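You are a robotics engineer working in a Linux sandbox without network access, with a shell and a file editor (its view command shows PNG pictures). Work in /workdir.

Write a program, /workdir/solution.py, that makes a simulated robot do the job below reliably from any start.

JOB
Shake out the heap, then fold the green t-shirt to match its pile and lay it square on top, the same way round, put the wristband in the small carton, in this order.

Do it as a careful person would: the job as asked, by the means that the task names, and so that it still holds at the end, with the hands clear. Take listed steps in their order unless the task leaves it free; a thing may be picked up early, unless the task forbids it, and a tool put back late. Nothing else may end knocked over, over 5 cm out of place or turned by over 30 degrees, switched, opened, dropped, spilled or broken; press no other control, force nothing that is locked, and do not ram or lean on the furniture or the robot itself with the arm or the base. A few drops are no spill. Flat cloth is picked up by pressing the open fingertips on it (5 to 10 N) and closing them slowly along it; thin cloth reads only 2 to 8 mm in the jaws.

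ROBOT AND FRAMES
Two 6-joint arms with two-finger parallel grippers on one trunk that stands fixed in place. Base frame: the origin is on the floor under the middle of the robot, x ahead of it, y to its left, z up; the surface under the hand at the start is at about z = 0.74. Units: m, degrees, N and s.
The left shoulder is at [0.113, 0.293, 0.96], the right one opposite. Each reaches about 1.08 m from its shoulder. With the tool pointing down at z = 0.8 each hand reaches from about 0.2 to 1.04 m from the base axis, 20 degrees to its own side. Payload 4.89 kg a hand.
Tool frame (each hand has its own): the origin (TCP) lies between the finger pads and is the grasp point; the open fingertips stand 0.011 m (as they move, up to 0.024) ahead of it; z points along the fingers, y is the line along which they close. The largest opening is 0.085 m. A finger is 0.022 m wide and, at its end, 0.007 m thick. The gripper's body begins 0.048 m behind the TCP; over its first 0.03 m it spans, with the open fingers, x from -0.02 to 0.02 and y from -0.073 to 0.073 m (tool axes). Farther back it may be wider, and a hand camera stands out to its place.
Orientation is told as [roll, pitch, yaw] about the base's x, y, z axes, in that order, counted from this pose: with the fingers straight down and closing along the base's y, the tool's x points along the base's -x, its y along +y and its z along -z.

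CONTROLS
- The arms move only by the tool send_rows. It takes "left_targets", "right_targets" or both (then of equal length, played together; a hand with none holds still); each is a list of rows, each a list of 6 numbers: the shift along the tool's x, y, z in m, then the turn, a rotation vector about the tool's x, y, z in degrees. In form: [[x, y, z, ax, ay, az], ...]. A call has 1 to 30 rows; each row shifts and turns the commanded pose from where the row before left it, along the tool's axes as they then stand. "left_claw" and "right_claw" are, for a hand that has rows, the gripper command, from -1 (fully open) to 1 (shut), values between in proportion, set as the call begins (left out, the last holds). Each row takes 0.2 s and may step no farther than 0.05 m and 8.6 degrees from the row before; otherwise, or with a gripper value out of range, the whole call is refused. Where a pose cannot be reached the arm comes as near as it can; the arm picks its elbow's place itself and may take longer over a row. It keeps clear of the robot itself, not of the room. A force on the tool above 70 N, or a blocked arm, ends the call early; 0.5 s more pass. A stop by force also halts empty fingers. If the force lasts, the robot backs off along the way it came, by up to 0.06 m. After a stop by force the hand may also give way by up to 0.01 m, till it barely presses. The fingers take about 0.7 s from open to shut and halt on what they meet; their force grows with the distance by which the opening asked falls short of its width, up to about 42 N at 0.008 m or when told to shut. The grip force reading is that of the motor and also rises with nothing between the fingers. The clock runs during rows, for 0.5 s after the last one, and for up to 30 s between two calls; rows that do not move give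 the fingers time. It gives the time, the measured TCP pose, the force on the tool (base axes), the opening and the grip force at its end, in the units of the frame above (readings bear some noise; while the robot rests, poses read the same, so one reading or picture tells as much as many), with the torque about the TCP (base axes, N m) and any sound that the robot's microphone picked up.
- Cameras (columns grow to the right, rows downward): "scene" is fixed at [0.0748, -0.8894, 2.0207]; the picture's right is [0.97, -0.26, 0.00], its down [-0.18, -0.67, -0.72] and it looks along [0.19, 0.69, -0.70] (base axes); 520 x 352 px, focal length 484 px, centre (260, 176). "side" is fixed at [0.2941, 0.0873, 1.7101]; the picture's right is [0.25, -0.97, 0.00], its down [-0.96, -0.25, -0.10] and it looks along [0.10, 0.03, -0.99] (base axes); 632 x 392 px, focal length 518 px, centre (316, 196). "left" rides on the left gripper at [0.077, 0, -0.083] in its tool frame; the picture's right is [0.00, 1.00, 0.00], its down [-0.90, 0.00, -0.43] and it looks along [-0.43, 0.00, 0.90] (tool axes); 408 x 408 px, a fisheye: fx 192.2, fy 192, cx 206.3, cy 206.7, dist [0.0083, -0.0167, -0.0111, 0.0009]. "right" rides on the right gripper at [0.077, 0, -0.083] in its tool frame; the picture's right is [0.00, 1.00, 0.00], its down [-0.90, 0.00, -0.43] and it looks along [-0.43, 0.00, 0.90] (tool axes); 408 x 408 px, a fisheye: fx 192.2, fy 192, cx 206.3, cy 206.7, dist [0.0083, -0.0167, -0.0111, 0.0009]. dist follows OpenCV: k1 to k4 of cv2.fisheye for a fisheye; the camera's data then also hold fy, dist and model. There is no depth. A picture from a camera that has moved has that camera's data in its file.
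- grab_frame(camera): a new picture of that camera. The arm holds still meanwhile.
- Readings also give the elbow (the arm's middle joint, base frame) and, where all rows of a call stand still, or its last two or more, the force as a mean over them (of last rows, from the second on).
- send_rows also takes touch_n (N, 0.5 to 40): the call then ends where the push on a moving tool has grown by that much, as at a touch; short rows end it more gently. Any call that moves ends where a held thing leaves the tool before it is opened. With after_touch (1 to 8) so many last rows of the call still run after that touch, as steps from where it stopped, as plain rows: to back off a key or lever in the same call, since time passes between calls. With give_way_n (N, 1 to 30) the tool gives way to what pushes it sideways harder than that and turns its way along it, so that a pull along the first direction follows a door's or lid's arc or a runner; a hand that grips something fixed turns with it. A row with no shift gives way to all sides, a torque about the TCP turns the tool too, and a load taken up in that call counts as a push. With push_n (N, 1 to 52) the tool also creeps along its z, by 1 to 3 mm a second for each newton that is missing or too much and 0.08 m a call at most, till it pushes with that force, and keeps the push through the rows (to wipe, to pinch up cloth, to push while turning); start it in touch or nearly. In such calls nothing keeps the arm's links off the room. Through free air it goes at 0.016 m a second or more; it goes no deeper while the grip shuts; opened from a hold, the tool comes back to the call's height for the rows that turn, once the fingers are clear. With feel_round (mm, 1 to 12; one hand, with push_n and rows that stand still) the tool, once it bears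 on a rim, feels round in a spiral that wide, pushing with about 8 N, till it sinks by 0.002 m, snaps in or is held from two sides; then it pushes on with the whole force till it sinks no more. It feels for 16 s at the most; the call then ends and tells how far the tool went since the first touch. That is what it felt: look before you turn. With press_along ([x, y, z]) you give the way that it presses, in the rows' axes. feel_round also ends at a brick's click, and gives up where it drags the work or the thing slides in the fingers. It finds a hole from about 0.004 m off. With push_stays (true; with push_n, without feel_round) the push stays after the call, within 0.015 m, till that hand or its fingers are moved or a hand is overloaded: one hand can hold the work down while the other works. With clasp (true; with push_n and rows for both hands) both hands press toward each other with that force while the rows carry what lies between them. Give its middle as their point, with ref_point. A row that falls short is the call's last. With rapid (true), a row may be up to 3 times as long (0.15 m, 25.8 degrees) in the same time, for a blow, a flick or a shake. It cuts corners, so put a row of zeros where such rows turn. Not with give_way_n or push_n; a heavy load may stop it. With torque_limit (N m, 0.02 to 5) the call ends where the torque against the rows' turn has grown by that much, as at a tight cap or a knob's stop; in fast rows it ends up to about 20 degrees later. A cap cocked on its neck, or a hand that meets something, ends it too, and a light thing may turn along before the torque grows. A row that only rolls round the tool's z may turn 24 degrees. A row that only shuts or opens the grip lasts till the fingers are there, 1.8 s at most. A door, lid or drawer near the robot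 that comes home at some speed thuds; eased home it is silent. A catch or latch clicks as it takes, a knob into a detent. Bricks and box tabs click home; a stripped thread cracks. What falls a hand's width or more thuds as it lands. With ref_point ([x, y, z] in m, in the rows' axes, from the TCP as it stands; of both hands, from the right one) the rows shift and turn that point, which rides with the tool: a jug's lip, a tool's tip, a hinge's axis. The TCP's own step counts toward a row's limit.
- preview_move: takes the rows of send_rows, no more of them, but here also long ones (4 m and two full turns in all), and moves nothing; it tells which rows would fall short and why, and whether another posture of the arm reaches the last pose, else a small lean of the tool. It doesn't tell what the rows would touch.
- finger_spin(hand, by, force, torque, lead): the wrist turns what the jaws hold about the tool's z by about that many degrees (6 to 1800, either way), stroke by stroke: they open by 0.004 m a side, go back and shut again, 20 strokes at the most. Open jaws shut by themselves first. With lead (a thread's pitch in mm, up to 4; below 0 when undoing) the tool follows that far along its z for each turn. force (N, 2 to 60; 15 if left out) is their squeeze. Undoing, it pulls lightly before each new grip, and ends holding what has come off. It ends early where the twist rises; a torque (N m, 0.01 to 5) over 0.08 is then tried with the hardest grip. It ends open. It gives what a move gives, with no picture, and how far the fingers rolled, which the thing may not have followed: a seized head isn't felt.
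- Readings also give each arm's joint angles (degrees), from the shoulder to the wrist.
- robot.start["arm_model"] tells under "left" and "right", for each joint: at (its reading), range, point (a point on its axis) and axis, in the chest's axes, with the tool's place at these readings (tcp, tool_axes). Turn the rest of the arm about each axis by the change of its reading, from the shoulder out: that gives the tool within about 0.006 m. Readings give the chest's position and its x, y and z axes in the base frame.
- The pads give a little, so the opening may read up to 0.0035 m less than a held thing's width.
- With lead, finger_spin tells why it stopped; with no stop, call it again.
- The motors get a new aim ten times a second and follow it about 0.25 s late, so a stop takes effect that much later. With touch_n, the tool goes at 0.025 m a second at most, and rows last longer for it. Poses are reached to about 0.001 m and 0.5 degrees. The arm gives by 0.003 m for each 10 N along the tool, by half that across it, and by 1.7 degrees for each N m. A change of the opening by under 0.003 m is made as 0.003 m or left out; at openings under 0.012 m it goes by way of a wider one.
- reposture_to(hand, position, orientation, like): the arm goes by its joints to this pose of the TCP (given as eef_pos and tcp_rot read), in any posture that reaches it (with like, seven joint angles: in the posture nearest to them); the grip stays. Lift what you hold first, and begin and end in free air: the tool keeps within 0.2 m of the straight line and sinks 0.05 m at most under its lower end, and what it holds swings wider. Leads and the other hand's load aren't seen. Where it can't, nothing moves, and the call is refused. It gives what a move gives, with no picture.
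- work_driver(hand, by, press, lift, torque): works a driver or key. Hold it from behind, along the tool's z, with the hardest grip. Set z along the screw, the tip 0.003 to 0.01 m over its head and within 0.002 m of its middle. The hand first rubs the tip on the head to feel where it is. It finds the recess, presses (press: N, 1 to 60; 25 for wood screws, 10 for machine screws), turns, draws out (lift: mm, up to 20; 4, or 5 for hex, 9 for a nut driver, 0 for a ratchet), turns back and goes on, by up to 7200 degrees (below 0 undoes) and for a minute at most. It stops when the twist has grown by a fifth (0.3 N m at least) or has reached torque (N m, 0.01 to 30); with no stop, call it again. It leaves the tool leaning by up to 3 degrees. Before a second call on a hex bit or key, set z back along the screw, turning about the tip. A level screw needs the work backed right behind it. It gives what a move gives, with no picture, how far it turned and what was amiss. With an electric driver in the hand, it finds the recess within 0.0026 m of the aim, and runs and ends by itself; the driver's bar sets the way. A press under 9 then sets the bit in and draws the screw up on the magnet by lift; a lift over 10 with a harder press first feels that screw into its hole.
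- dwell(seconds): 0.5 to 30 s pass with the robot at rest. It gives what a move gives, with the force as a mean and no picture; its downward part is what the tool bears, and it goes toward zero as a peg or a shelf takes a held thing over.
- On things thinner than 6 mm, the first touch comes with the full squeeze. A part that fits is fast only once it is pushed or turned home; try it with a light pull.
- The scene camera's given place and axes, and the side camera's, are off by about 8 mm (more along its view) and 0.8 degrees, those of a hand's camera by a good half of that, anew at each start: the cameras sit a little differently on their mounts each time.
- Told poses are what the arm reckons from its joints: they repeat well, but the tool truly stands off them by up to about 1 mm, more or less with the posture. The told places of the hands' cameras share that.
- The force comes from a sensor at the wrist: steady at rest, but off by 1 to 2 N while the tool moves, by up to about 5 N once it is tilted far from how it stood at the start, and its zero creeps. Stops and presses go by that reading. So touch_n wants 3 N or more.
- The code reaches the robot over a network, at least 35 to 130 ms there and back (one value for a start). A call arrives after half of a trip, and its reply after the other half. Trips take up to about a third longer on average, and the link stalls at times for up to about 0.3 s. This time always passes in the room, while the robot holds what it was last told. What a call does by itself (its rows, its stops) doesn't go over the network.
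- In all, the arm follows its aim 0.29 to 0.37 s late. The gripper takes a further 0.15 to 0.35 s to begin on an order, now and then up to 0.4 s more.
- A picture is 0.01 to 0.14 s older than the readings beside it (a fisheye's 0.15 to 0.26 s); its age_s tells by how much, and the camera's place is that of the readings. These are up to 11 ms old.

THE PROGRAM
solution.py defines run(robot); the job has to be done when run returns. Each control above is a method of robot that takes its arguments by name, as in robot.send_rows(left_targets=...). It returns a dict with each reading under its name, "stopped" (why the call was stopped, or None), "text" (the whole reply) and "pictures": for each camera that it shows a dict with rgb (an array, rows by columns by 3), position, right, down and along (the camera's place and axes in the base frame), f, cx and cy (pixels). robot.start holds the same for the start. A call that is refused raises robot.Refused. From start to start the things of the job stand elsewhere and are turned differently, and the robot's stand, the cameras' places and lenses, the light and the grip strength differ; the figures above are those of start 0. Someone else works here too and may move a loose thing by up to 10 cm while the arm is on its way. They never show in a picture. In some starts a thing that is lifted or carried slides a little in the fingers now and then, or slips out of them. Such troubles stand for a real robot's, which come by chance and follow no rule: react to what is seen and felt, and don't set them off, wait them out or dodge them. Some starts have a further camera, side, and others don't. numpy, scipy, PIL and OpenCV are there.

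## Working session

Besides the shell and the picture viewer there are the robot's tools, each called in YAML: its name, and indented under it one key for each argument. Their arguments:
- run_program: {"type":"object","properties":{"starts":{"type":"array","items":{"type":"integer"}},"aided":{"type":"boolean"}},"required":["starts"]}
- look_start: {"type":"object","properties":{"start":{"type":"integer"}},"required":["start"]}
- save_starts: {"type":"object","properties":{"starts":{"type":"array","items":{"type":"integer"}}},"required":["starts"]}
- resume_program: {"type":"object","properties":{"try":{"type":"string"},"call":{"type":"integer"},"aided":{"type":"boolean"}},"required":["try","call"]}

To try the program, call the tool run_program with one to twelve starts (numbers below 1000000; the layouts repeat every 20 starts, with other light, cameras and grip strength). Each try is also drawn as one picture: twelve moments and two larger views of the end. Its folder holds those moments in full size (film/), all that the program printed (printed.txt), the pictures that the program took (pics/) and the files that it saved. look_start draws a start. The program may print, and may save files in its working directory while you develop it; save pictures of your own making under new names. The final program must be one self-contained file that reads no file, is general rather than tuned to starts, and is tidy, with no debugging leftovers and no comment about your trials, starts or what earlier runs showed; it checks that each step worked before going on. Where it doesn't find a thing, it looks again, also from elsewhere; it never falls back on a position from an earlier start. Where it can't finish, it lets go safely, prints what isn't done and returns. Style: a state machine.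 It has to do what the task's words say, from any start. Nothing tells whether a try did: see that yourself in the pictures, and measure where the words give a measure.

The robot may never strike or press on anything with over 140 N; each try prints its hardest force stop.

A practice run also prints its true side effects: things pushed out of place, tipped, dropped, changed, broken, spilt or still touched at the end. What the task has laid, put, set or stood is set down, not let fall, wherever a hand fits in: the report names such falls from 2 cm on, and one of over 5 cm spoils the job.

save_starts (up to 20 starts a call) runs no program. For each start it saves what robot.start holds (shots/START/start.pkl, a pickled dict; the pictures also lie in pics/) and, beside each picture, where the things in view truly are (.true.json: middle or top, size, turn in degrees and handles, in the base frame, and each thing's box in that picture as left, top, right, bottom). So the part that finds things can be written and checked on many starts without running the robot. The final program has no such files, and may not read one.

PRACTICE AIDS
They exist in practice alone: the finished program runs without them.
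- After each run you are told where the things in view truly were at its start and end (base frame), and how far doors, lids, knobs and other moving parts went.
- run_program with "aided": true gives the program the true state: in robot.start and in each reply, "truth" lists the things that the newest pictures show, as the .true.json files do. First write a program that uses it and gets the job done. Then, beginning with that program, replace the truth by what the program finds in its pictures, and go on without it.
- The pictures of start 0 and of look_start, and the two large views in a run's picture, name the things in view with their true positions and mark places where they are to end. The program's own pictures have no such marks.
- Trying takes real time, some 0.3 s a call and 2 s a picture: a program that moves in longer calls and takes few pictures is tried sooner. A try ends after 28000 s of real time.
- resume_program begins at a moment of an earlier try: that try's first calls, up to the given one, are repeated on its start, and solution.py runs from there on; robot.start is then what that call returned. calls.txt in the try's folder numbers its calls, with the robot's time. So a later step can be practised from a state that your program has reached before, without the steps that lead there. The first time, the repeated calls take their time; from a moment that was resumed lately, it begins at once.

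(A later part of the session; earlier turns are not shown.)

View /workdir/tmp/mp.png

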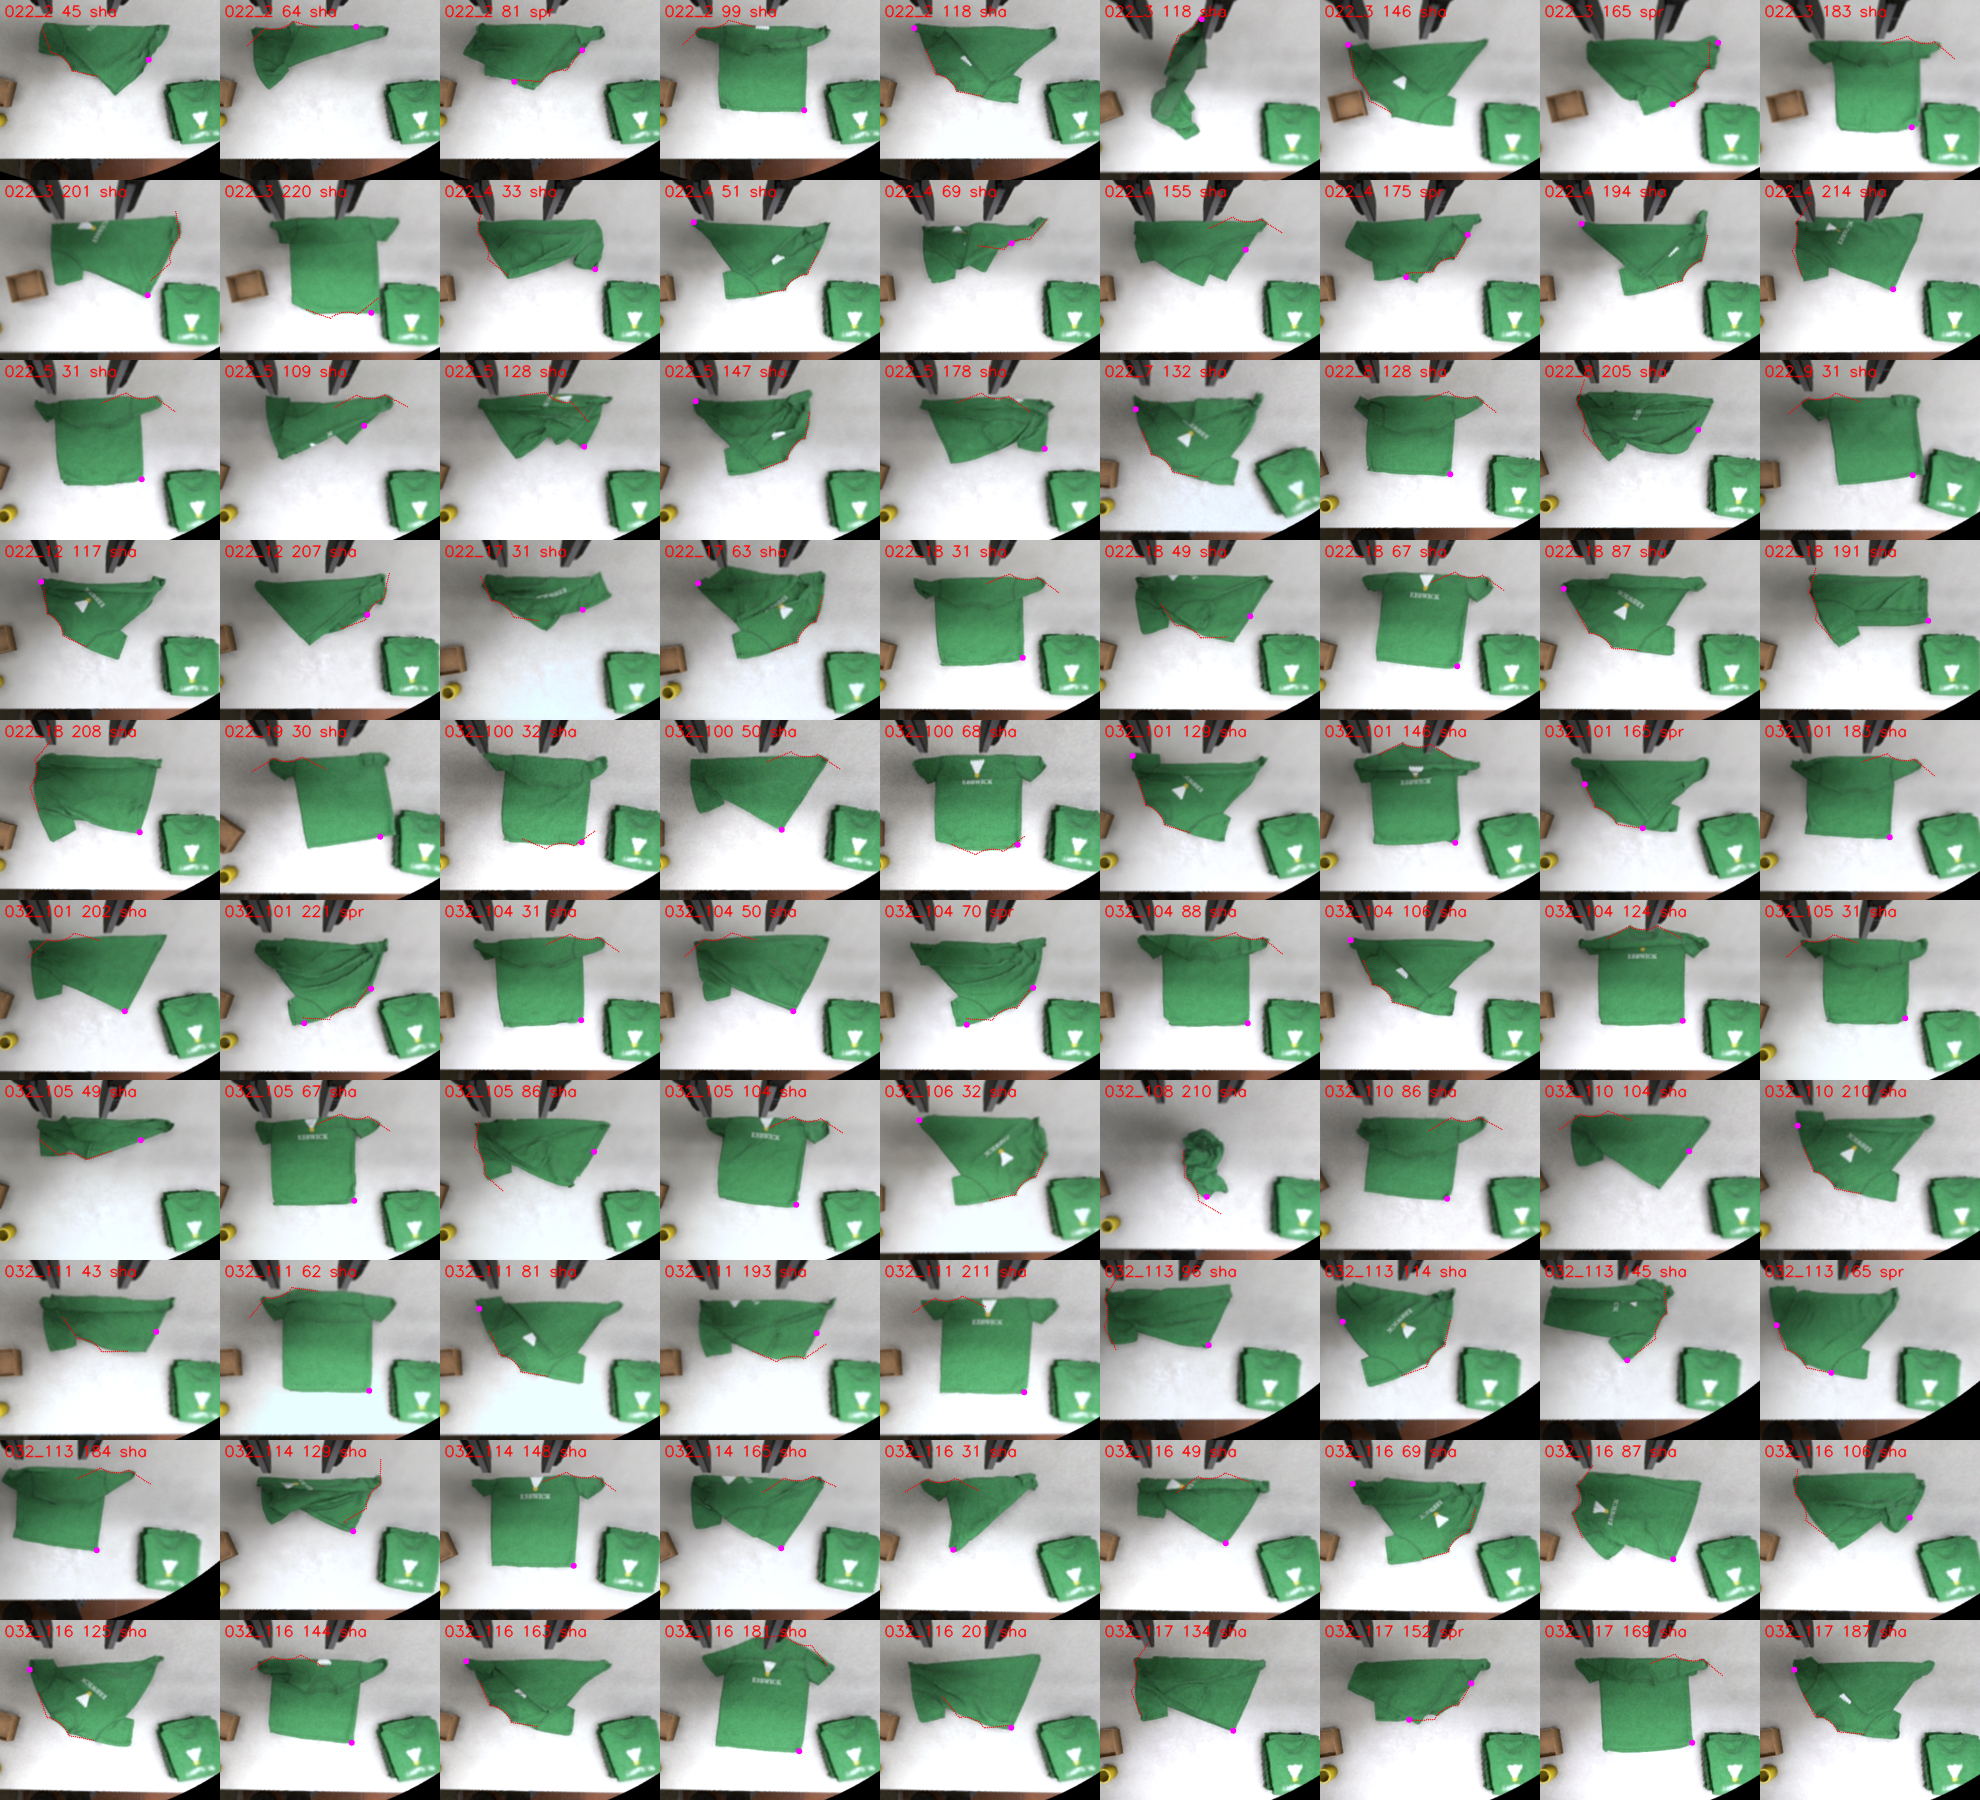

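View /workdir/tmp/ms.png

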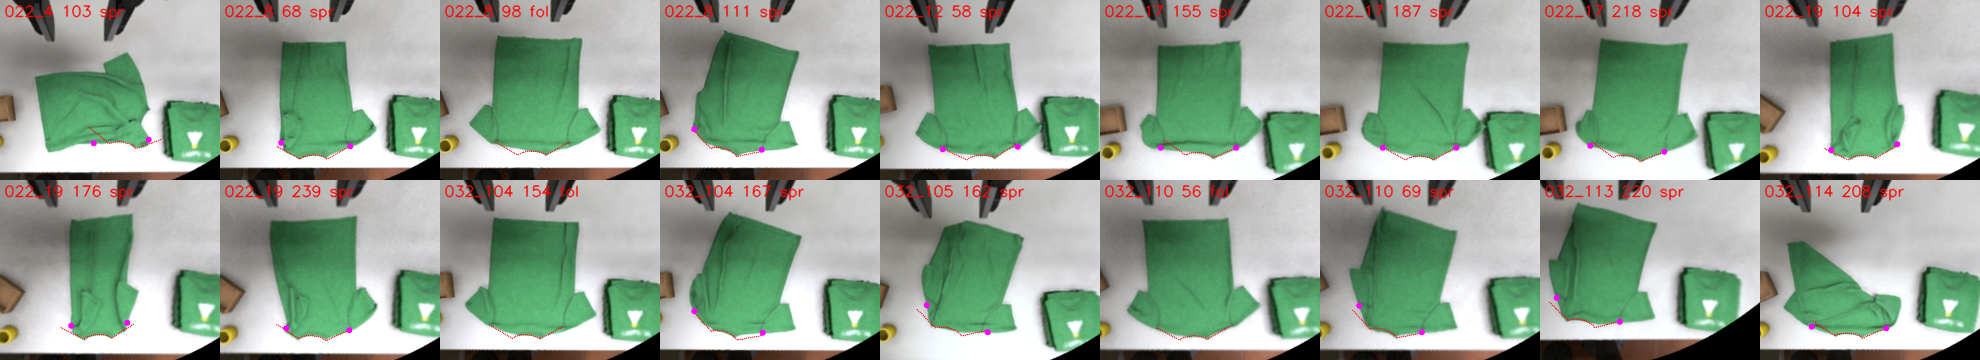

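```bash
cd /workdir && wc -l src/*.py && cat src/10_base.py
```

```text
  103 src/10_base.py
    2 src/15_dev.py
  215 src/20_motion.py
  126 src/30_vision.py
  163 src/40_shirt.py
   56 src/50_things.py
   12 src/55_exp.py
  602 src/60_job.py
 1279 total
import time, pickle  #DEV
from collections import Counter
from contextlib import suppress

import cv2
import numpy as np
from scipy import ndimage
from scipy.spatial.transform import Rotation

HANDS = ("left", "right")
OTHER = {"left": "right", "right": "left"}
SIDE = {"left": 1.0, "right": -1.0}
AHEAD = {"left": 0.0, "right": 0.0}         # the hands' yaws, the jaws closing sideways
INWARD = {"left": -90.0, "right": 90.0}     # the jaws closing lengthwise, the cameras on the outside
UP = np.array([0.0, 0.0, 1.0])
TOOL_DOWN = np.diag([-1.0, 1.0, -1.0])
MAX_OPENING = 0.085
TIP = 0.023                 # fingertips ahead of the TCP, jaws half shut or more
SHUT_TIP = 0.0245
GIVE = 0.0003               # the arm's give along the tool, m per N
PINCH = 0.045               # the opening from which an edge of cloth is pinched
TAUT = 2.0                  # the pull at which cloth counts as taut, N
FAST = 0.085                # the length of a row through free air
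TABLE_DEPTH = 0.80
SHELF_DEPTH, SHELF_HEIGHT = 0.25, 0.56      # the shelf on the far wall, over the table
FREE_BEHIND = 0.24          # free room behind the robot's middle
LEAST_PILE = 0.04           # the height of two folded t-shirts
ROUNDING = 1.04             # how much larger the pile is than its top, which the camera sees
WIDER = 0.011               # the creases lie this far outside the pile's top, as the cloth narrows when it is carried
TAPER = 2.0                 # the sides are folded in further toward the hem, which so stays hidden, degrees
FOLD_ALLOWANCE = (0.018, -0.008), (0.026, 0.008)    # what a crease takes up, at the sleeve and at the hem
HEM_SHORT = 0.05            # the hem is laid this far short of the shoulders
HEM_SPAN, FOLD_SPAN = 0.13, 0.15                    # the hands' distance on the hem and on the last fold
FOLD_PINCH = dict(opening=PINCH, inset=0.015, height=0.0055, lean=20, least=0.0055)     # takes all layers
FOLD_HELD = 0.022           # how far within the last fold the pads hold it
PATIENCE = {"assess": 70, "shake": 28, "pull_apart": 28, "spread": 28, "fold_side": 16}  # else 8 entries a state
STEPS = ("shaking out the heap", "folding the t-shirt", "laying it on its pile", "putting the wristband in the carton")


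def say(*a):  #DEV
    with open("log.txt", "a") as f: print(*a, file=f)  #DEV


# ------------------------------------------------------------------ geometry

def unit(v):
    v = np.asarray(v, float)
    return v / (np.linalg.norm(v) + 1e-12)


def heading(degrees):
    return np.array([np.cos(np.radians(degrees)), np.sin(np.radians(degrees))])


def bearing(v):
    return float(np.degrees(np.arctan2(v[1], v[0])))


def wrap(degrees, period=360.0):
    return (degrees + period / 2) % period - period / 2


def at(xy, z):
    return np.array([xy[0], xy[1], z], float)


def turn(axis, degrees):
    return Rotation.from_rotvec(unit(axis) * np.radians(degrees)).as_matrix()


def tool(yaw=0.0, point=None, lean=0.0):
    """Tool axes: fingers down and turned by yaw, then leant to point toward a level direction."""
    axes = turn(UP, yaw) @ TOOL_DOWN
    return axes if point is None else leant(axes, point, lean)


def leant(axes, point, lean):
    return turn(np.cross(at(point, 0.0), UP), lean) @ axes


class Frame:
    """A place and a heading on the table. Own coordinates: across (to the left), along."""

    def __init__(self, origin, angle):
        self.origin, self.angle = np.array(origin[:2], float), float(angle)
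        self.along, self.across = heading(angle), heading(angle + 90)

    def world(self, points):
        points = np.asarray(points, float)
        return self.origin + points[..., :1] * self.across + points[..., 1:2] * self.along

    def own(self, points):
        d = np.asarray(points, float)[..., :2] - self.origin
        return np.stack([d @ self.across, d @ self.along], -1)


def resample(line, spacing):
    line = np.asarray(line, float)
    s = np.r_[0, np.cumsum(np.linalg.norm(np.diff(line, axis=0), axis=1))]
    t = np.linspace(0, s[-1], max(int(s[-1] / spacing), 1) + 1)
    return np.stack([np.interp(t, s, line[:, k]) for k in range(line.shape[1])], 1)
```

```bash
cd /workdir && cat src/60_job.py
```

```text
# ----------------------------------------------------------------------- job

class Job:
    """The state machine: each state does one step, checks it and returns the next state."""

    def __init__(self, robot):
        self.room = Room()
        self.arms = Arms(robot, self.room)
        self.middle = 0.0                   # y of the middle of the free room on the table
        self.things = np.zeros((0, 2))      # outlines that the fingers keep away from
        self.held = np.zeros((0, 2))        # where the hands last held the cloth
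        self.pile = self.pile_size = self.pile_top = None
        self.view = self.shirt = self.layout = self.carton = None
        self.grips, self.sides = {}, []     # the pinches and the folds that come next
        self.tries, self.spreads = Counter(), 0
        self.steps_done, self.neat = 0, False

    def run(self):
        state = self.survey
        state = self.resumed(state)  #DEV
        while state:
            self.tries[state.__name__] += 1
            self.checkpoint(state)  #DEV
            if state.__name__ in ("shake", "unstack") and self.arms.reading["time_s"] > TIME_CAP: break  #DEV
            if self.tries[state.__name__] > PATIENCE.get(state.__name__, 8):
                break
            try:
                state = state()
            except Setback as setback:
                print(f"{state.__name__}: {setback}")
                say("SETBACK", setback)  #DEV
                self.let_go()
                state = self.survey if self.pile_top is None else self.assess if self.steps_done < 3 else self.take_band
        self.let_go()
        undone = [step for k, step in enumerate(STEPS) if k >= self.steps_done or (k == 2 and not self.neat)]
        print("Not done: " + "; ".join(undone) if undone else "Done.")

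    # ------------------------------------------------------------ moves

    def look_pose(self, hand):
        return np.array([self.room.front + 0.32, self.middle + (0.05 if hand == "left" else -0.41),
                         self.room.table + 0.41]), tool()

    def aside(self, hand="left"):
        """Where a hand waits while the other one works in the middle."""
        y = self.room.left - 0.2 if hand == "left" else self.middle - 0.55
        return np.array([self.room.near + 0.28, y, self.room.table + 0.36]), tool()

    def over(self, point, height, axes):
        """The left hand's station at a height over a point of the table."""
        return {"left": self.arms.eased("left", at(point, self.room.table + height), axes)}

    def withdraw(self, *hands):
        """Takes the hands up and to where their cameras overlook the table."""
        arms = self.arms
        clear = [{h: arms.eased(h, np.maximum(arms.position(h), least), arms.axes(h)) for h in hands}
                 for least in ([0.0, -1.0, self.room.table + 0.12], [0.4, -1.0, self.room.table + 0.2])]
        arms.move(*clear, {h: self.look_pose(h) for h in hands}, step=FAST)

    def set_down(self, hands):
        """Carries what the hands hold, clear of the other things, to the middle of the table and lowers it there."""
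        arms, room = self.arms, self.room
        empty = [hand for hand in HANDS if hand not in hands]
        if empty:
            arms.set_jaws(empty, PINCH)
            arms.move(arms.shifted(empty, 0.06 * UP), {hand: self.aside(hand) for hand in empty}, step=FAST)
        centre = np.mean([arms.position(hand) for hand in hands], 0)
        grips = {hand: (arms.position(hand) - centre, arms.axes(hand)) for hand in hands}
        stations = [{hand: arms.eased(hand, [room.front + x, y, room.table + z] + offset, axes)
                     for hand, (offset, axes) in grips.items()}
                    for x, y, z in ((0.25, centre[1], 0.5), (0.25, self.middle, 0.5), (0.4, self.middle, 0.1), (0.4, self.middle, 0.035))]
        arms.move(*stations[:3])
        arms.move(stations[3], touch_n=6.0)

    def let_go(self):
        """Sets down what the hands hold and takes them clear, as far as that can be done."""
        arms = self.arms
        for _ in range(2):
            with suppress(Setback):
                if any(arms.holds(hand) for hand in HANDS):
                    self.set_down([hand for hand in HANDS if arms.holds(hand)])
                break
        if arms.gripping:
            with suppress(Setback):
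                widest = max(arms.opening(hand) for hand in arms.gripping)
                arms.set_jaws(list(arms.gripping), min(max(PINCH, widest + 0.012), MAX_OPENING))
        for hands in (HANDS, HANDS[:1], HANDS[1:], HANDS[:1]):
            if any(np.linalg.norm(arms.position(h) - self.look_pose(h)[0]) > 0.01 for h in hands):
                with suppress(Setback):
                    self.withdraw(*hands)

    def pinch_poses(self, grips, yaws, inset=0.005, height=0.0, lean=0.0):
        """A grip is a point of the cloth's edge and the direction into the cloth; the jaws close along it."""
        poses = {}
        for hand, (point, inward) in grips.items():
            axes = tool(yaws[hand] + wrap(bearing(inward) - 90 - yaws[hand], 180), inward, lean)
            outward = self.arms.outward(hand, point)
            sideways = outward - (outward @ inward) * inward
            poses[hand] = self.arms.eased(hand, at(point + inset * inward, self.room.table + height) - TIP * axes[:, 2], axes,
                                          sideways if np.linalg.norm(sideways) > 0.5 else outward, (0.0, 0.11))
        return poses

    def pinch(self, grips, yaws=AHEAD, opening=0.035, inset=0.005, height=0.0, lean=0.0, least=0.001):
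        """Pinches edges of the cloth, and tries once more, further in, with a hand that has got too little."""
        arms = self.arms
        for attempt in range(2):
            poses = self.pinch_poses(grips, yaws, inset + 0.01 * attempt, height, lean)
            arms.move(*descent(poses, 0.04 if attempt else 0.11), jaws={hand: opening for hand in grips})
            arms.set_jaws(grips, 0.0, gripping=True)
            grips = {hand: grip for hand, grip in grips.items() if arms.opening(hand) < least}
            if not grips:
                return
            arms.set_jaws(grips, 0.012)
            arms.move(arms.shifted(grips, 0.04 * UP))
        raise Setback("the cloth was missed")

    def check_grip(self, *hands):
        if not all(self.arms.holds(hand) for hand in hands):
            raise Setback("it slipped out of the fingers")

    def release(self, *hands):
        self.check_grip(*hands)
        self.arms.set_jaws(hands, PINCH)
        self.withdraw(*hands)

    def abreast(self, centre, z, span, yaws, lean=0.0, turned=0.0):
        """Both hands side by side on a level line."""
        half = heading(90 + turned) * span / 2
        return {hand: self.arms.eased(hand, at(centre + SIDE[hand] * half, z),
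                                      tool(yaws[hand] + turned, heading(turned), lean)) for hand in HANDS}

    def stretch(self, centre, z, span, yaws, longest):
        """Parts the hands till the cloth between them is taut, and gives their distance."""
        arms = self.arms
        while span < longest:
            span += 0.015
            arms.move(self.abreast(centre, z, span, yaws))
            self.check_grip(*HANDS)
            if (arms.force("right") - arms.force("left"))[1] > 2 * TAUT:
                break
        return span

    def arc(self, starts, targets, way, lean):
        """The stations that carry pinched edges over the cloth to their targets, which lie toward way."""
        stations = []
        for share, rise, tilt in ((0.12, 0.4, 0.0), (0.4, 0.8, 0.3), (0.65, 0.7, 0.7), (0.9, 0.25, 1.0), (1.0, 0.0, 1.0)):
            stations.append({})
            for hand, (start, axes) in starts.items():
                start = start + TIP * axes[:, 2]
                path = targets[hand] - start
                skew = wrap(bearing(axes[:, 1]) - bearing(way), 180)
                axes = leant(turn(UP, -2 * skew * share) @ axes, -way, tilt * lean)
                tip = start + share * path + (0.008 * (1 - share) + rise * np.linalg.norm(path) / 2) * UP
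                stations[-1][hand] = self.arms.eased(hand, tip - TIP * axes[:, 2], axes)
        return stations

    def turn_over(self, targets, way, lean):
        """Lays the pinched edges down at their targets and slips off them."""
        arms = self.arms
        upright = {hand: tool(bearing(arms.axes(hand)[:, 1]) - 90) for hand in HANDS}
        arms.move(*self.arc(arms.pose, targets, way, lean), step=0.035)
        self.check_grip(*HANDS)
        arms.set_jaws(HANDS, 0.02)
        arms.move(*(arms.shifted(HANDS, by) for by in (at(0.03 * way, 0.025), at(0.035 * way, 0.05))), step=0.03)
        arms.move({hand: arms.eased(hand, arms.position(hand) + at(-0.04 * way, 0.05), upright[hand]) for hand in HANDS}, step=FAST)
        self.withdraw(*HANDS)

    def shake_and_draw(self):
        """Shakes what the right hand holds and draws it out along the table, to find its lowest end."""
        arms, room = self.arms, self.room
        self.spreads = 0
        top = np.array([0.55, 0.0, room.table + 0.55])
        stations = [arms.shifted(["right"], 0.15 * UP), {"right": (top, tool()), "step": FAST}, {"rows": 1}]
        for drop in (0.1, 0.0) * 2:
            stations += [{"right": (top - drop * UP, tool()), "step": 0.12}, {"rows": 1}]
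        arms.move(*stations)
        self.check_grip("right")
        self.steps_done = 0
        end = np.array([room.near + 0.47, self.middle - 0.41, room.table + 0.05])
        arms.move({"right": (end, tool()), "left": self.look_pose("left")})
        self.check_grip("right")
        shirt = self.find_shirt()
        point = shirt.outline[np.argmax(np.linalg.norm(shirt.outline - end[:2], axis=1))]
        self.grips = {"left": (point, unit(shirt.inward(point) + unit(end[:2] - point)))}
        say("line", np.linalg.norm(point - end[:2]).round(3))  #DEV
        if np.linalg.norm(point - end[:2]) > 0.41:
            return self.pull_apart
        self.held = end[None, :2]
        self.release("right")
        return self.assess

    # ------------------------------------------------------------ looks

    def look(self, hand="left", height=0.003):
        self.view = TopView(self.arms.picture(hand), self.room.table + height)
        return self.view

    def on_table(self):
        return (GRID[..., 0] > self.room.near + 0.006) & (GRID[..., 1] < self.room.left - 0.006)

    def find_pile(self):
        """Looks for the pile from above, and keeps a frame at its middle that heads toward the collar."""
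        view = self.look("right", (self.pile_top or self.room.table + 0.04) - self.room.table)
        for patch in sorted(patches(view.cloth(), 0.03), key=lambda patch: patch.centre[1]):
            frame, size = boxed(patch.outline)
            alike = max(size) < 0.29 if self.pile_top is None else np.abs(size - self.pile_size).max() < 0.012
            if alike and patch.area > 0.82 * np.prod(size) and patch.centre[1] < self.middle - 0.2:
                self.pile, self.pile_size = frame, size if self.pile_top is None else self.pile_size
                say("pile", frame.origin.round(3), round(frame.angle, 1), size.round(3), [(t["centre"], t["yaw"] + 90) for t in self.arms.truth or [] if t["name"].startswith("folded")])  #DEV
                return True
        return False

    def find_room(self, view):
        """Finds the middle of the free room between the pile and the other things in a view."""
        things = patches((band_mask(view) | carton_mask(view)) & self.on_table(), 0.001)
        if things:
            self.things = np.vstack([view.raised(thing.outline[::4], self.room.table + 0.05) for thing in things])
            self.middle = (self.things[:, 1].min() + corners(self.pile, self.pile_size)[:, 1].max()) / 2
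        return bool(things)

    def find_shirt(self, hand="left", height=0.003):
        """The largest piece of cloth in a camera's view that is not the pile."""
        view = self.look(hand, height)
        rim = corners(self.pile, self.pile_size + 0.012)
        hull = cv2.convexHull(np.vstack([rim, view.lowered(rim, self.pile_top)]).astype(np.float32))[:, 0]
        found = patches(grown(grown(view.cloth() & ~filled(hull), -0.004), 0.004), 0.008)
        self.shirt = found[0] if found else None
        self.draw()  #DEV
        if not found:
            raise Setback("the t-shirt is not in view")
        return self.shirt

    def find_thing(self, mask_of, least_area, name):
        """A thing in the left camera's view, as the hull of its outline at half its height."""
        view = self.look("left", 0.025)
        mask = mask_of(view) & self.on_table()
        if self.arms.holds("left"):
            mask &= ~view.behind(self.arms.position("left") - 0.01 * UP, 0.05)
        found = patches(grown(grown(mask, -0.002), 0.002), least_area)
        if not found:
            raise Setback(f"the {name} is not in view")
        hull = cv2.convexHull(found[0].outline.astype(np.float32))[:, 0]
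        self.shirt = None; self.draw(hull, name=name)  #DEV
        say(name, patches(filled(hull), 0)[0].centre.round(3), boxed(hull)[1].round(3), round(boxed(hull)[0].angle), [t.get("centre") for t in self.arms.truth or [] if name in t["name"]])  #DEV
        return patches(filled(hull), 0)[0]

    def height_at(self, hand, point, expected):
        """Feels for the height of what lies under a point."""
        arms = self.arms
        arms.move({hand: (at(point, expected + TIP + 0.03), tool())}, step=FAST, jaws={hand: 0.0})
        if not arms.move({hand: (at(point, expected + TIP - 0.03), tool())}, step=0.003, touch_n=4.0):
            raise Setback("nothing was felt")
        return arms.position(hand)[2] - SHUT_TIP + GIVE * arms.force(hand)[2]

    def clearance(self, points):
        """How far points lie from the pile, the other things and the table's near edge."""
        from_pile = (np.abs(self.pile.own(points)) - self.pile_size / 2).max(1)
        from_things = np.linalg.norm(points[:, None] - self.things, axis=2).min(1)
        return np.minimum.reduce([from_pile, from_things, points[:, 0] - self.room.near + 0.02])

    # ------------------------------------------------------------ states

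    def survey(self):
        """Finds the table, the pile and the free room between it and the other things."""
        arms, room = self.arms, self.room
        self.middle = (-0.04, 0.03, -0.1)[(self.tries["survey"] - 1) % 3]
        arms.move({h: self.look_pose(h) for h in HANDS}, step=FAST, jaws={h: MAX_OPENING for h in HANDS})
        view = self.look()
        room.near, room.left = table_edges(view)
        room.far = room.near + TABLE_DEPTH
        if not (self.find_pile() and self.find_room(view)):
            return self.survey
        above = self.view
        arms.move(arms.shifted(["right"], [0.0, 0.17, 0.0]), step=FAST)
        top = height_between(above, self.look("right", 0.04), corners(self.pile, 0.8 * self.pile_size))
< truncated lines 276-374 >
...         self.abreast(centre, high, span, INWARD))
        span = self.stretch(centre, high, span, INWARD, span + 0.08)
        say("span", round(span, 3), round(np.linalg.norm(line), 3))  #DEV
        stations = []
        for swing in (0.05, -0.05, 0.05, 0.0):
            stations += [dict(self.abreast(centre + [swing, 0], high - abs(swing), span, INWARD), step=0.13), {"rows": 1}]
        arms.move(*stations, {"rows": 3})
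        self.check_grip(*HANDS)
        arms.move(*(self.abreast([x, self.middle], room.table + z, span, INWARD, lean) for x, z, lean in (
            (room.near + 0.44, 0.48, 45), (room.front + 0.60, 0.46, 56),
            (room.front + 0.16, 0.07, 10), (room.front + 0.10, 0.033, 0))))
        self.release(*HANDS)
        return self.assess

    def fold_side(self):
        """Folds one side in, by its sleeve and near its corner of the hem."""
        layout, side = self.layout, self.sides.pop(0)
        frame, half = layout.frame, self.pile_size[0] / 2 + WIDER
        crease = Frame(frame.world([side * half, 0.06]), frame.angle - side * TAPER)
        way, along = -side * frame.across, layout.end(side * 0.14) - 0.045
        ends = np.array([layout.cuff(side), frame.world([side * layout.edge(side, along), along])])
        ends[0] += way * np.clip(0.046 - self.clearance(ends[:1])[0], 0.0, 0.05)
        self.draw(ends, name="g")  #DEV
        goals = crease.world(mirrored(crease.own(ends)) + mirrored(FOLD_ALLOWANCE, side))
        heights = self.room.table + np.array([0.02 if self.sides else 0.03, 0.012])
        for hands, lean in ((HANDS[::side], 45), (HANDS[::side], 35), (HANDS[::-side], 45), (HANDS[::side], 25)):
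            grips = {hand: (end, way) for hand, end in zip(hands, ends)}
            targets = {hand: at(goal, height) for hand, goal, height in zip(hands, goals, heights)}
            poses = self.pinch_poses(grips, AHEAD)
            if self.arms.can(*descent(poses, 0.11), *self.arc(poses, targets, way, lean), margin=0.03):
                break
        say("hands", hands, lean)  #DEV
        self.pinch(grips)
        self.turn_over(targets, way, lean)
        shirt, (across, along) = self.find_shirt(), layout.outline.T
        stays = (side * across < 0) | ((side * across < half - 0.05) & (along > 0.3))
        self.layout = layout = Layout(shirt, snapped(shirt, frame, layout.outline[stays][::3]))
        alongs = np.arange(0.06, 0.45, 0.02)
        errors = [layout.edge(side, along) for along in alongs] - (half - np.tan(np.radians(TAPER)) * (alongs - 0.06))
        say("moved", (layout.frame.origin - frame.origin).round(3), round(layout.frame.angle - frame.angle, 1), "crease", round(half, 3), (1000 * errors).round().astype(int).tolist())  #DEV
        if STOP_AFTER == "sides" and not self.sides: return None  #DEV
        if np.abs(errors).max() > 0.022:
            raise Setback("the side is not folded straight")
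        return self.fold_side if self.sides else self.fold_hem

    def fold_hem(self):
        """Folds the hem up to the shoulders."""
        layout = folded_layout(self.find_shirt())
        frame = layout.frame
        say("strip", frame.origin.round(3), round(frame.angle, 1), layout.size.round(3), round(layout.patch.area / np.prod(layout.size), 3))  #DEV
        ends = np.array([[across, layout.end(across)] for across in (HEM_SPAN / 2, -HEM_SPAN / 2)])
        goals = ends * [1, -1] + [0.0, ends[:, 1].mean() + layout.outline[:, 1].min() + HEM_SHORT]
        self.pinch({hand: (end, -frame.along) for hand, end in zip(HANDS, frame.world(ends))},
                   INWARD, opening=PINCH, inset=0.01, height=0.001)
        self.turn_over({hand: at(goal, self.room.table + 0.022) for hand, goal in zip(HANDS, frame.world(goals))},
                       -frame.along, 25)
        return self.stack

    def stack(self):
        """Takes the folded t-shirt by its fold and draws it onto the pile, so that its front comes up."""
        arms, room = self.arms, self.room
        if not self.find_pile():
            raise Setback("the pile is not in view")
        arms.move({"left": self.aside(), "right": (at([room.front + 0.25, self.middle], room.table + 0.36), tool())}, step=FAST)
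        layout = folded_layout(self.find_shirt("right", 0.016))
        frame, length = layout.frame, layout.size[1]
        self.draw(corners(frame, layout.size), name="p")  #DEV
        say("package", frame.origin.round(3), round(frame.angle, 1), layout.size.round(3), round(layout.patch.area / np.prod(layout.size), 3))  #DEV
        usual, farthest = layout.reaches()
        say("sticks", (farthest - usual).round(3))  #DEV
        if np.abs(layout.size - ROUNDING * self.pile_size).max() > 0.026 or layout.patch.area < 0.83 * np.prod(layout.size):
            raise Setback("the t-shirt is not folded square")
        self.steps_done = 2
        across = {hand: SIDE[hand] * FOLD_SPAN / 2 for hand in HANDS}
        self.pinch({hand: (frame.world([across[hand], layout.end(across[hand])]), -frame.along) for hand in HANDS},
                   INWARD, **FOLD_PINCH)

        def holding(place, along, z, splays=(20, 20), lean=0.0):
            """The middles of the pads at a place, the fingers splayed toward each other and leant toward the robot."""
            poses, slant = {}, np.sin(np.radians(lean))
            for hand, splay in zip(HANDS, splays):
                inward = -SIDE[hand] * place.across
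                axes = leant(tool(place.angle + INWARD[hand], -place.along, lean), inward, splay)
                pads = at(place.world([across[hand], along + 0.05 * slant]), z + 0.02 * slant)
                poses[hand] = arms.eased(hand, pads - TIP / 2 * axes[:, 2], axes, inward)
            return poses

        pile, top, end = self.pile, self.pile_top, FOLD_HELD - length / 2
        hanging, low = top + length + 0.02, (25, 0)
        arms.move(holding(frame, length / 2 - 0.03, room.table + 0.07, (0, 0)), holding(frame, 0.02, hanging - 0.08, (10, 10)),
                  holding(frame, 0.04, hanging), holding(pile, length / 2 + 0.03, hanging), {"rows": 3})
        self.check_grip(*HANDS)
        for hand in HANDS: self.debug(hand)  #DEV
        T = [t for t in arms.truth or [] if t["name"] == "green t-shirt"]  #DEV
        if T: say("HANG", (1000 * pile.own(T[0]["own_corners"] + [T[0]["neck"]])[:, 0]).round(), (1000 * (hanging - np.array(T[0]["own_corners"] + [T[0]["neck"]])[:, 2])).round())  #DEV
        if STOP_AFTER == "hang": arms.gripping = set(); self.let_go = lambda: 0; return None  #DEV
        for lean in range(5, 46, 5):
            laying = [holding(pile, length / 2 + 0.01, hanging - 0.045), holding(pile, 0.0, top + 0.01 + length / 2, (20, 10), lean / 2),
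                      holding(pile, end + 0.03, top + 0.06, low, lean), holding(pile, end, top + 0.03, low, lean)]
            back = np.sin(np.radians(lean - 10))
            leaving = [holding(pile, end + 0.035 * back, top + 0.06, low, lean), holding(pile, end + 0.02 + 0.08 * back, top + 0.1, low, lean),
                       holding(pile, 0.05, top + 0.16, low)]
            if arms.can(*laying, *leaving, margin=0.024):
                break
        say("lean", lean)  #DEV
        arms.move(*laying, step=0.03)
        self.check_grip(*HANDS)
        arms.set_jaws(HANDS, 0.028)
        arms.move(*leaving, step=0.025)
        self.withdraw(*HANDS)
        return self.inspect

    def inspect(self):
        """Checks from above that the t-shirt lies square on the pile, front up."""
        view = self.look("right", self.pile_top - self.room.table + 0.02)

        def placed(points):
            """Where points of the view lie on the t-shirt, which is thickest at its fold."""
            return view.raised(points, view.z - 0.125 * self.pile.own(points)[:, 1:])

        self.shirt = stack = min(patches(view.cloth(), 0.03), key=lambda patch: np.linalg.norm(patch.centre - self.pile.origin))
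        usual, farthest = Layout(patches(filled(placed(stack.outline)), 0)[0], self.pile).reaches()
        printed = self.pile.own(placed(print_of(view, stack)))
        self.draw(corners(self.pile, self.pile_size), print_of(view, stack)[::20].reshape(-1, 2), name="i")  #DEV
        edges = np.tile(ROUNDING * self.pile_size / 2, 2)
        say("beyond l f r n", (farthest - edges).round(3), "sticks", (farthest - usual).round(3), "print", len(printed), printed.mean(0).round(3) if len(printed) else "")  #DEV
        self.judge()  #DEV
        if STOP_AFTER == "inspect": return None  #DEV
        self.neat = ((farthest - edges).max() < 0.02 and (farthest - usual).max() < 0.014
                     and len(printed) * CELL ** 2 > 0.001 and np.abs(printed.mean(0) - [0, -0.03]).max() < 0.022)
        if not self.neat and self.tries["inspect"] < 4:
            return self.unstack
        self.steps_done = 3
        return self.take_band

    def overlook(self):
        """Looks for the carton and the wristband, from a different place at each try."""
        x, y, z = ([0.28, 0.33, 0.36], [0.36, 0.25, 0.41], [0.24, 0.13, 0.41])[(self.tries["take_band"] - 1) % 3]
        self.arms.move(self.over([self.room.near + x, self.middle + y], z, tool()), step=FAST, jaws={"left": MAX_OPENING})
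        return self.find_thing(carton_mask, 0.004, "carton"), self.find_thing(band_mask, 0.0008, "wristband")

    def take_band(self):
        """Takes the wristband from above, with the fingers on the sides that are clear of the carton."""
        arms = self.arms
        self.carton, band = self.overlook()
        place = band.centre
        for _ in range(4):
            yaw = max(range(-90, 91, 15), key=lambda yaw: min(0.04, *np.abs(self.carton.distance(
                place + 0.05 * np.outer([1, -1], heading(yaw + 90))))) - 1e-4 * abs(yaw))
            _, axes = arms.eased("left", at(place, self.room.table + 0.03), tool(yaw), headroom=(0.0, 0.1))
            arms.move(self.over(place, 0.13, axes), step=FAST)
            aimed, place = place, self.find_thing(band_mask, 0.0008, "wristband").centre
            if np.linalg.norm(place - aimed) < 0.012:
                break
        arms.move(self.over(place, 0.08, axes))
        if arms.move(self.over(place, 0.03, axes), step=0.005, touch_n=6.0):
            raise Setback("a finger came down on something")
        arms.set_jaws(["left"], 0.0, gripping=True)
        arms.move(self.over(place, 0.13, axes))
        self.check_grip("left")
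        return self.put_band

    def put_band(self):
        """Sets the wristband down in the middle of the carton."""
        arms = self.arms
        frame, size = boxed(self.carton.outline)
        held, yaw = arms.axes("left"), bearing(arms.axes("left")[:, 1]) - 90
        for _ in range(4):
            arms.move(self.over(frame.origin + [0.11, 0.0], 0.22, tool()))
            self.check_grip("left")
            aimed, (frame, size) = frame.origin, boxed(self.find_thing(carton_mask, 0.004, "carton").outline)
            if np.linalg.norm(frame.origin - aimed) < 0.02:
                break
        axes = turn(UP, wrap(frame.angle + (0 if size[0] > size[1] else 90), 180) - yaw) @ held
        arms.move(self.over(frame.origin, 0.115, axes))
        arms.move(self.over(frame.origin, 0.026, axes), step=0.005, touch_n=4.0)
        if arms.position("left")[2] > self.room.table + 0.068:
            arms.move(self.over(frame.origin, 0.14, axes))
            return self.put_band
        arms.set_jaws(["left"], min(arms.opening("left") + 0.012, MAX_OPENING))
        arms.move(self.over(frame.origin, 0.17, axes))
        carton, band = self.overlook()
        if carton.distance(band.centre[None])[0] > -0.015:
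            return self.take_band
        self.steps_done = 4
        return None

    def resumed(self, state):  #DEV
        import glob  #DEV
        start = self.arms.reading  #DEV
        self.number = int(np.argmin(np.linalg.norm(np.array(LAYOUTS) - start["left_eef_pos"], axis=1)))  #DEV
        chosen = variant(self.number, start["time_s"] > 0.5); globals().update(chosen); say("variant", chosen)  #DEV
        if start["time_s"] > 0.5:  #DEV
            for name in sorted(glob.glob("/workdir/runs/%s*pkl" % (RESUME_FROM or "*/ck_")))[::-1]:  #DEV
                key = pickle.load(open(name, "rb"))  #DEV
                if RESUME_FROM in name and (RESUME_STATE or abs(key[0] - start["time_s"]) < 1.5 and np.allclose(key[1], start["left_eef_pos"] + start["right_eef_pos"], atol=0.002)):  #DEV
                    say("resumed from", name)  #DEV
                    vars(self.room).update(key[3]); vars(self).update({k: Frame(*v[1:]) if isinstance(v, tuple) and isinstance(v[0], str) else v for k, v in key[4].items()})  #DEV
                    self.tries = Counter(); self.arms.truth = None  #DEV
                    return getattr(self, RESUME_STATE or {"fold_side": "assess", "spread": "assess", "shake": "assess"}.get(key[2], key[2]))  #DEV
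            raise RuntimeError("no checkpoint")  #DEV
        return state  #DEV

    def checkpoint(self, state):  #DEV
        r = self.arms.reading  #DEV
        say("==", state.__name__, "t", r["time_s"], "calls", self.arms.calls)  #DEV
        keep = {k: ("F", v.origin, v.angle) if isinstance(v, Frame) else v for k, v in vars(self).items() if k not in ("room", "arms", "view", "shirt", "shoulders", "tries", "layout", "carton")}  #DEV
        pickle.dump((r["time_s"], list(r["left_eef_pos"]) + list(r["right_eef_pos"]), state.__name__, vars(self.room), keep), open("ck_%03d.pkl" % self.arms.calls, "wb"))  #DEV

    def judge(self):  #DEV
        T = {t["name"]: t for t in (self.arms.truth or [])[::-1]}  #DEV
        if "green t-shirt" in T and "folded green t-shirt" in T:  #DEV
            p, t = T["folded green t-shirt"], T["green t-shirt"]; f = Frame(p["centre"], p["yaw"] + 90); mm = lambda x: (1000 * f.own(x)).round().astype(int).tolist()  #DEV
            say("TRUE pile", p["centre"], p["yaw"] + 90, "centre", mm(t["centre"]), "corners", mm(t["corners"]), "neck", mm(t["neck"]), "z", t["centre"][2], t["top_z"], t["neck"][2], "own", mm(t["own_corners"]))  #DEV

    def debug(self, camera):  #DEV
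        self.arms.picture(camera)  #DEV

    def draw(self, *marks, name=""):  #DEV
        im = np.clip(self.view.colour[:, :, ::-1] * 200, 0, 255).astype("u1").copy()  #DEV
        T = [t for t in self.arms.truth or [] if t["name"] == "green t-shirt"]  #DEV
        if T: say("   truth", {k: v for k, v in T[0].items() if k not in ("box", "name", "corners")})  #DEV
        for pts, col, rad in ([(self.shirt.outline[::3], (255, 0, 0), 0)] if self.shirt else []) + [(m, (0, 0, 255), 1) for m in marks] + [(np.array(t["own_corners"] + [t["neck"]])[:, :2], (0, 255, 255), 2) for t in T if "own_corners" in t]:  #DEV
            for p in np.atleast_2d(to_cell(pts)): cv2.circle(im, (int(round(p[0])), int(round(p[1]))), rad, col, -1)  #DEV
        cv2.imwrite("v%03d%s.png" % (self.arms.calls, name), im[70:490, 140:690])  #DEV


def run(robot):
    Job(robot).run()
```

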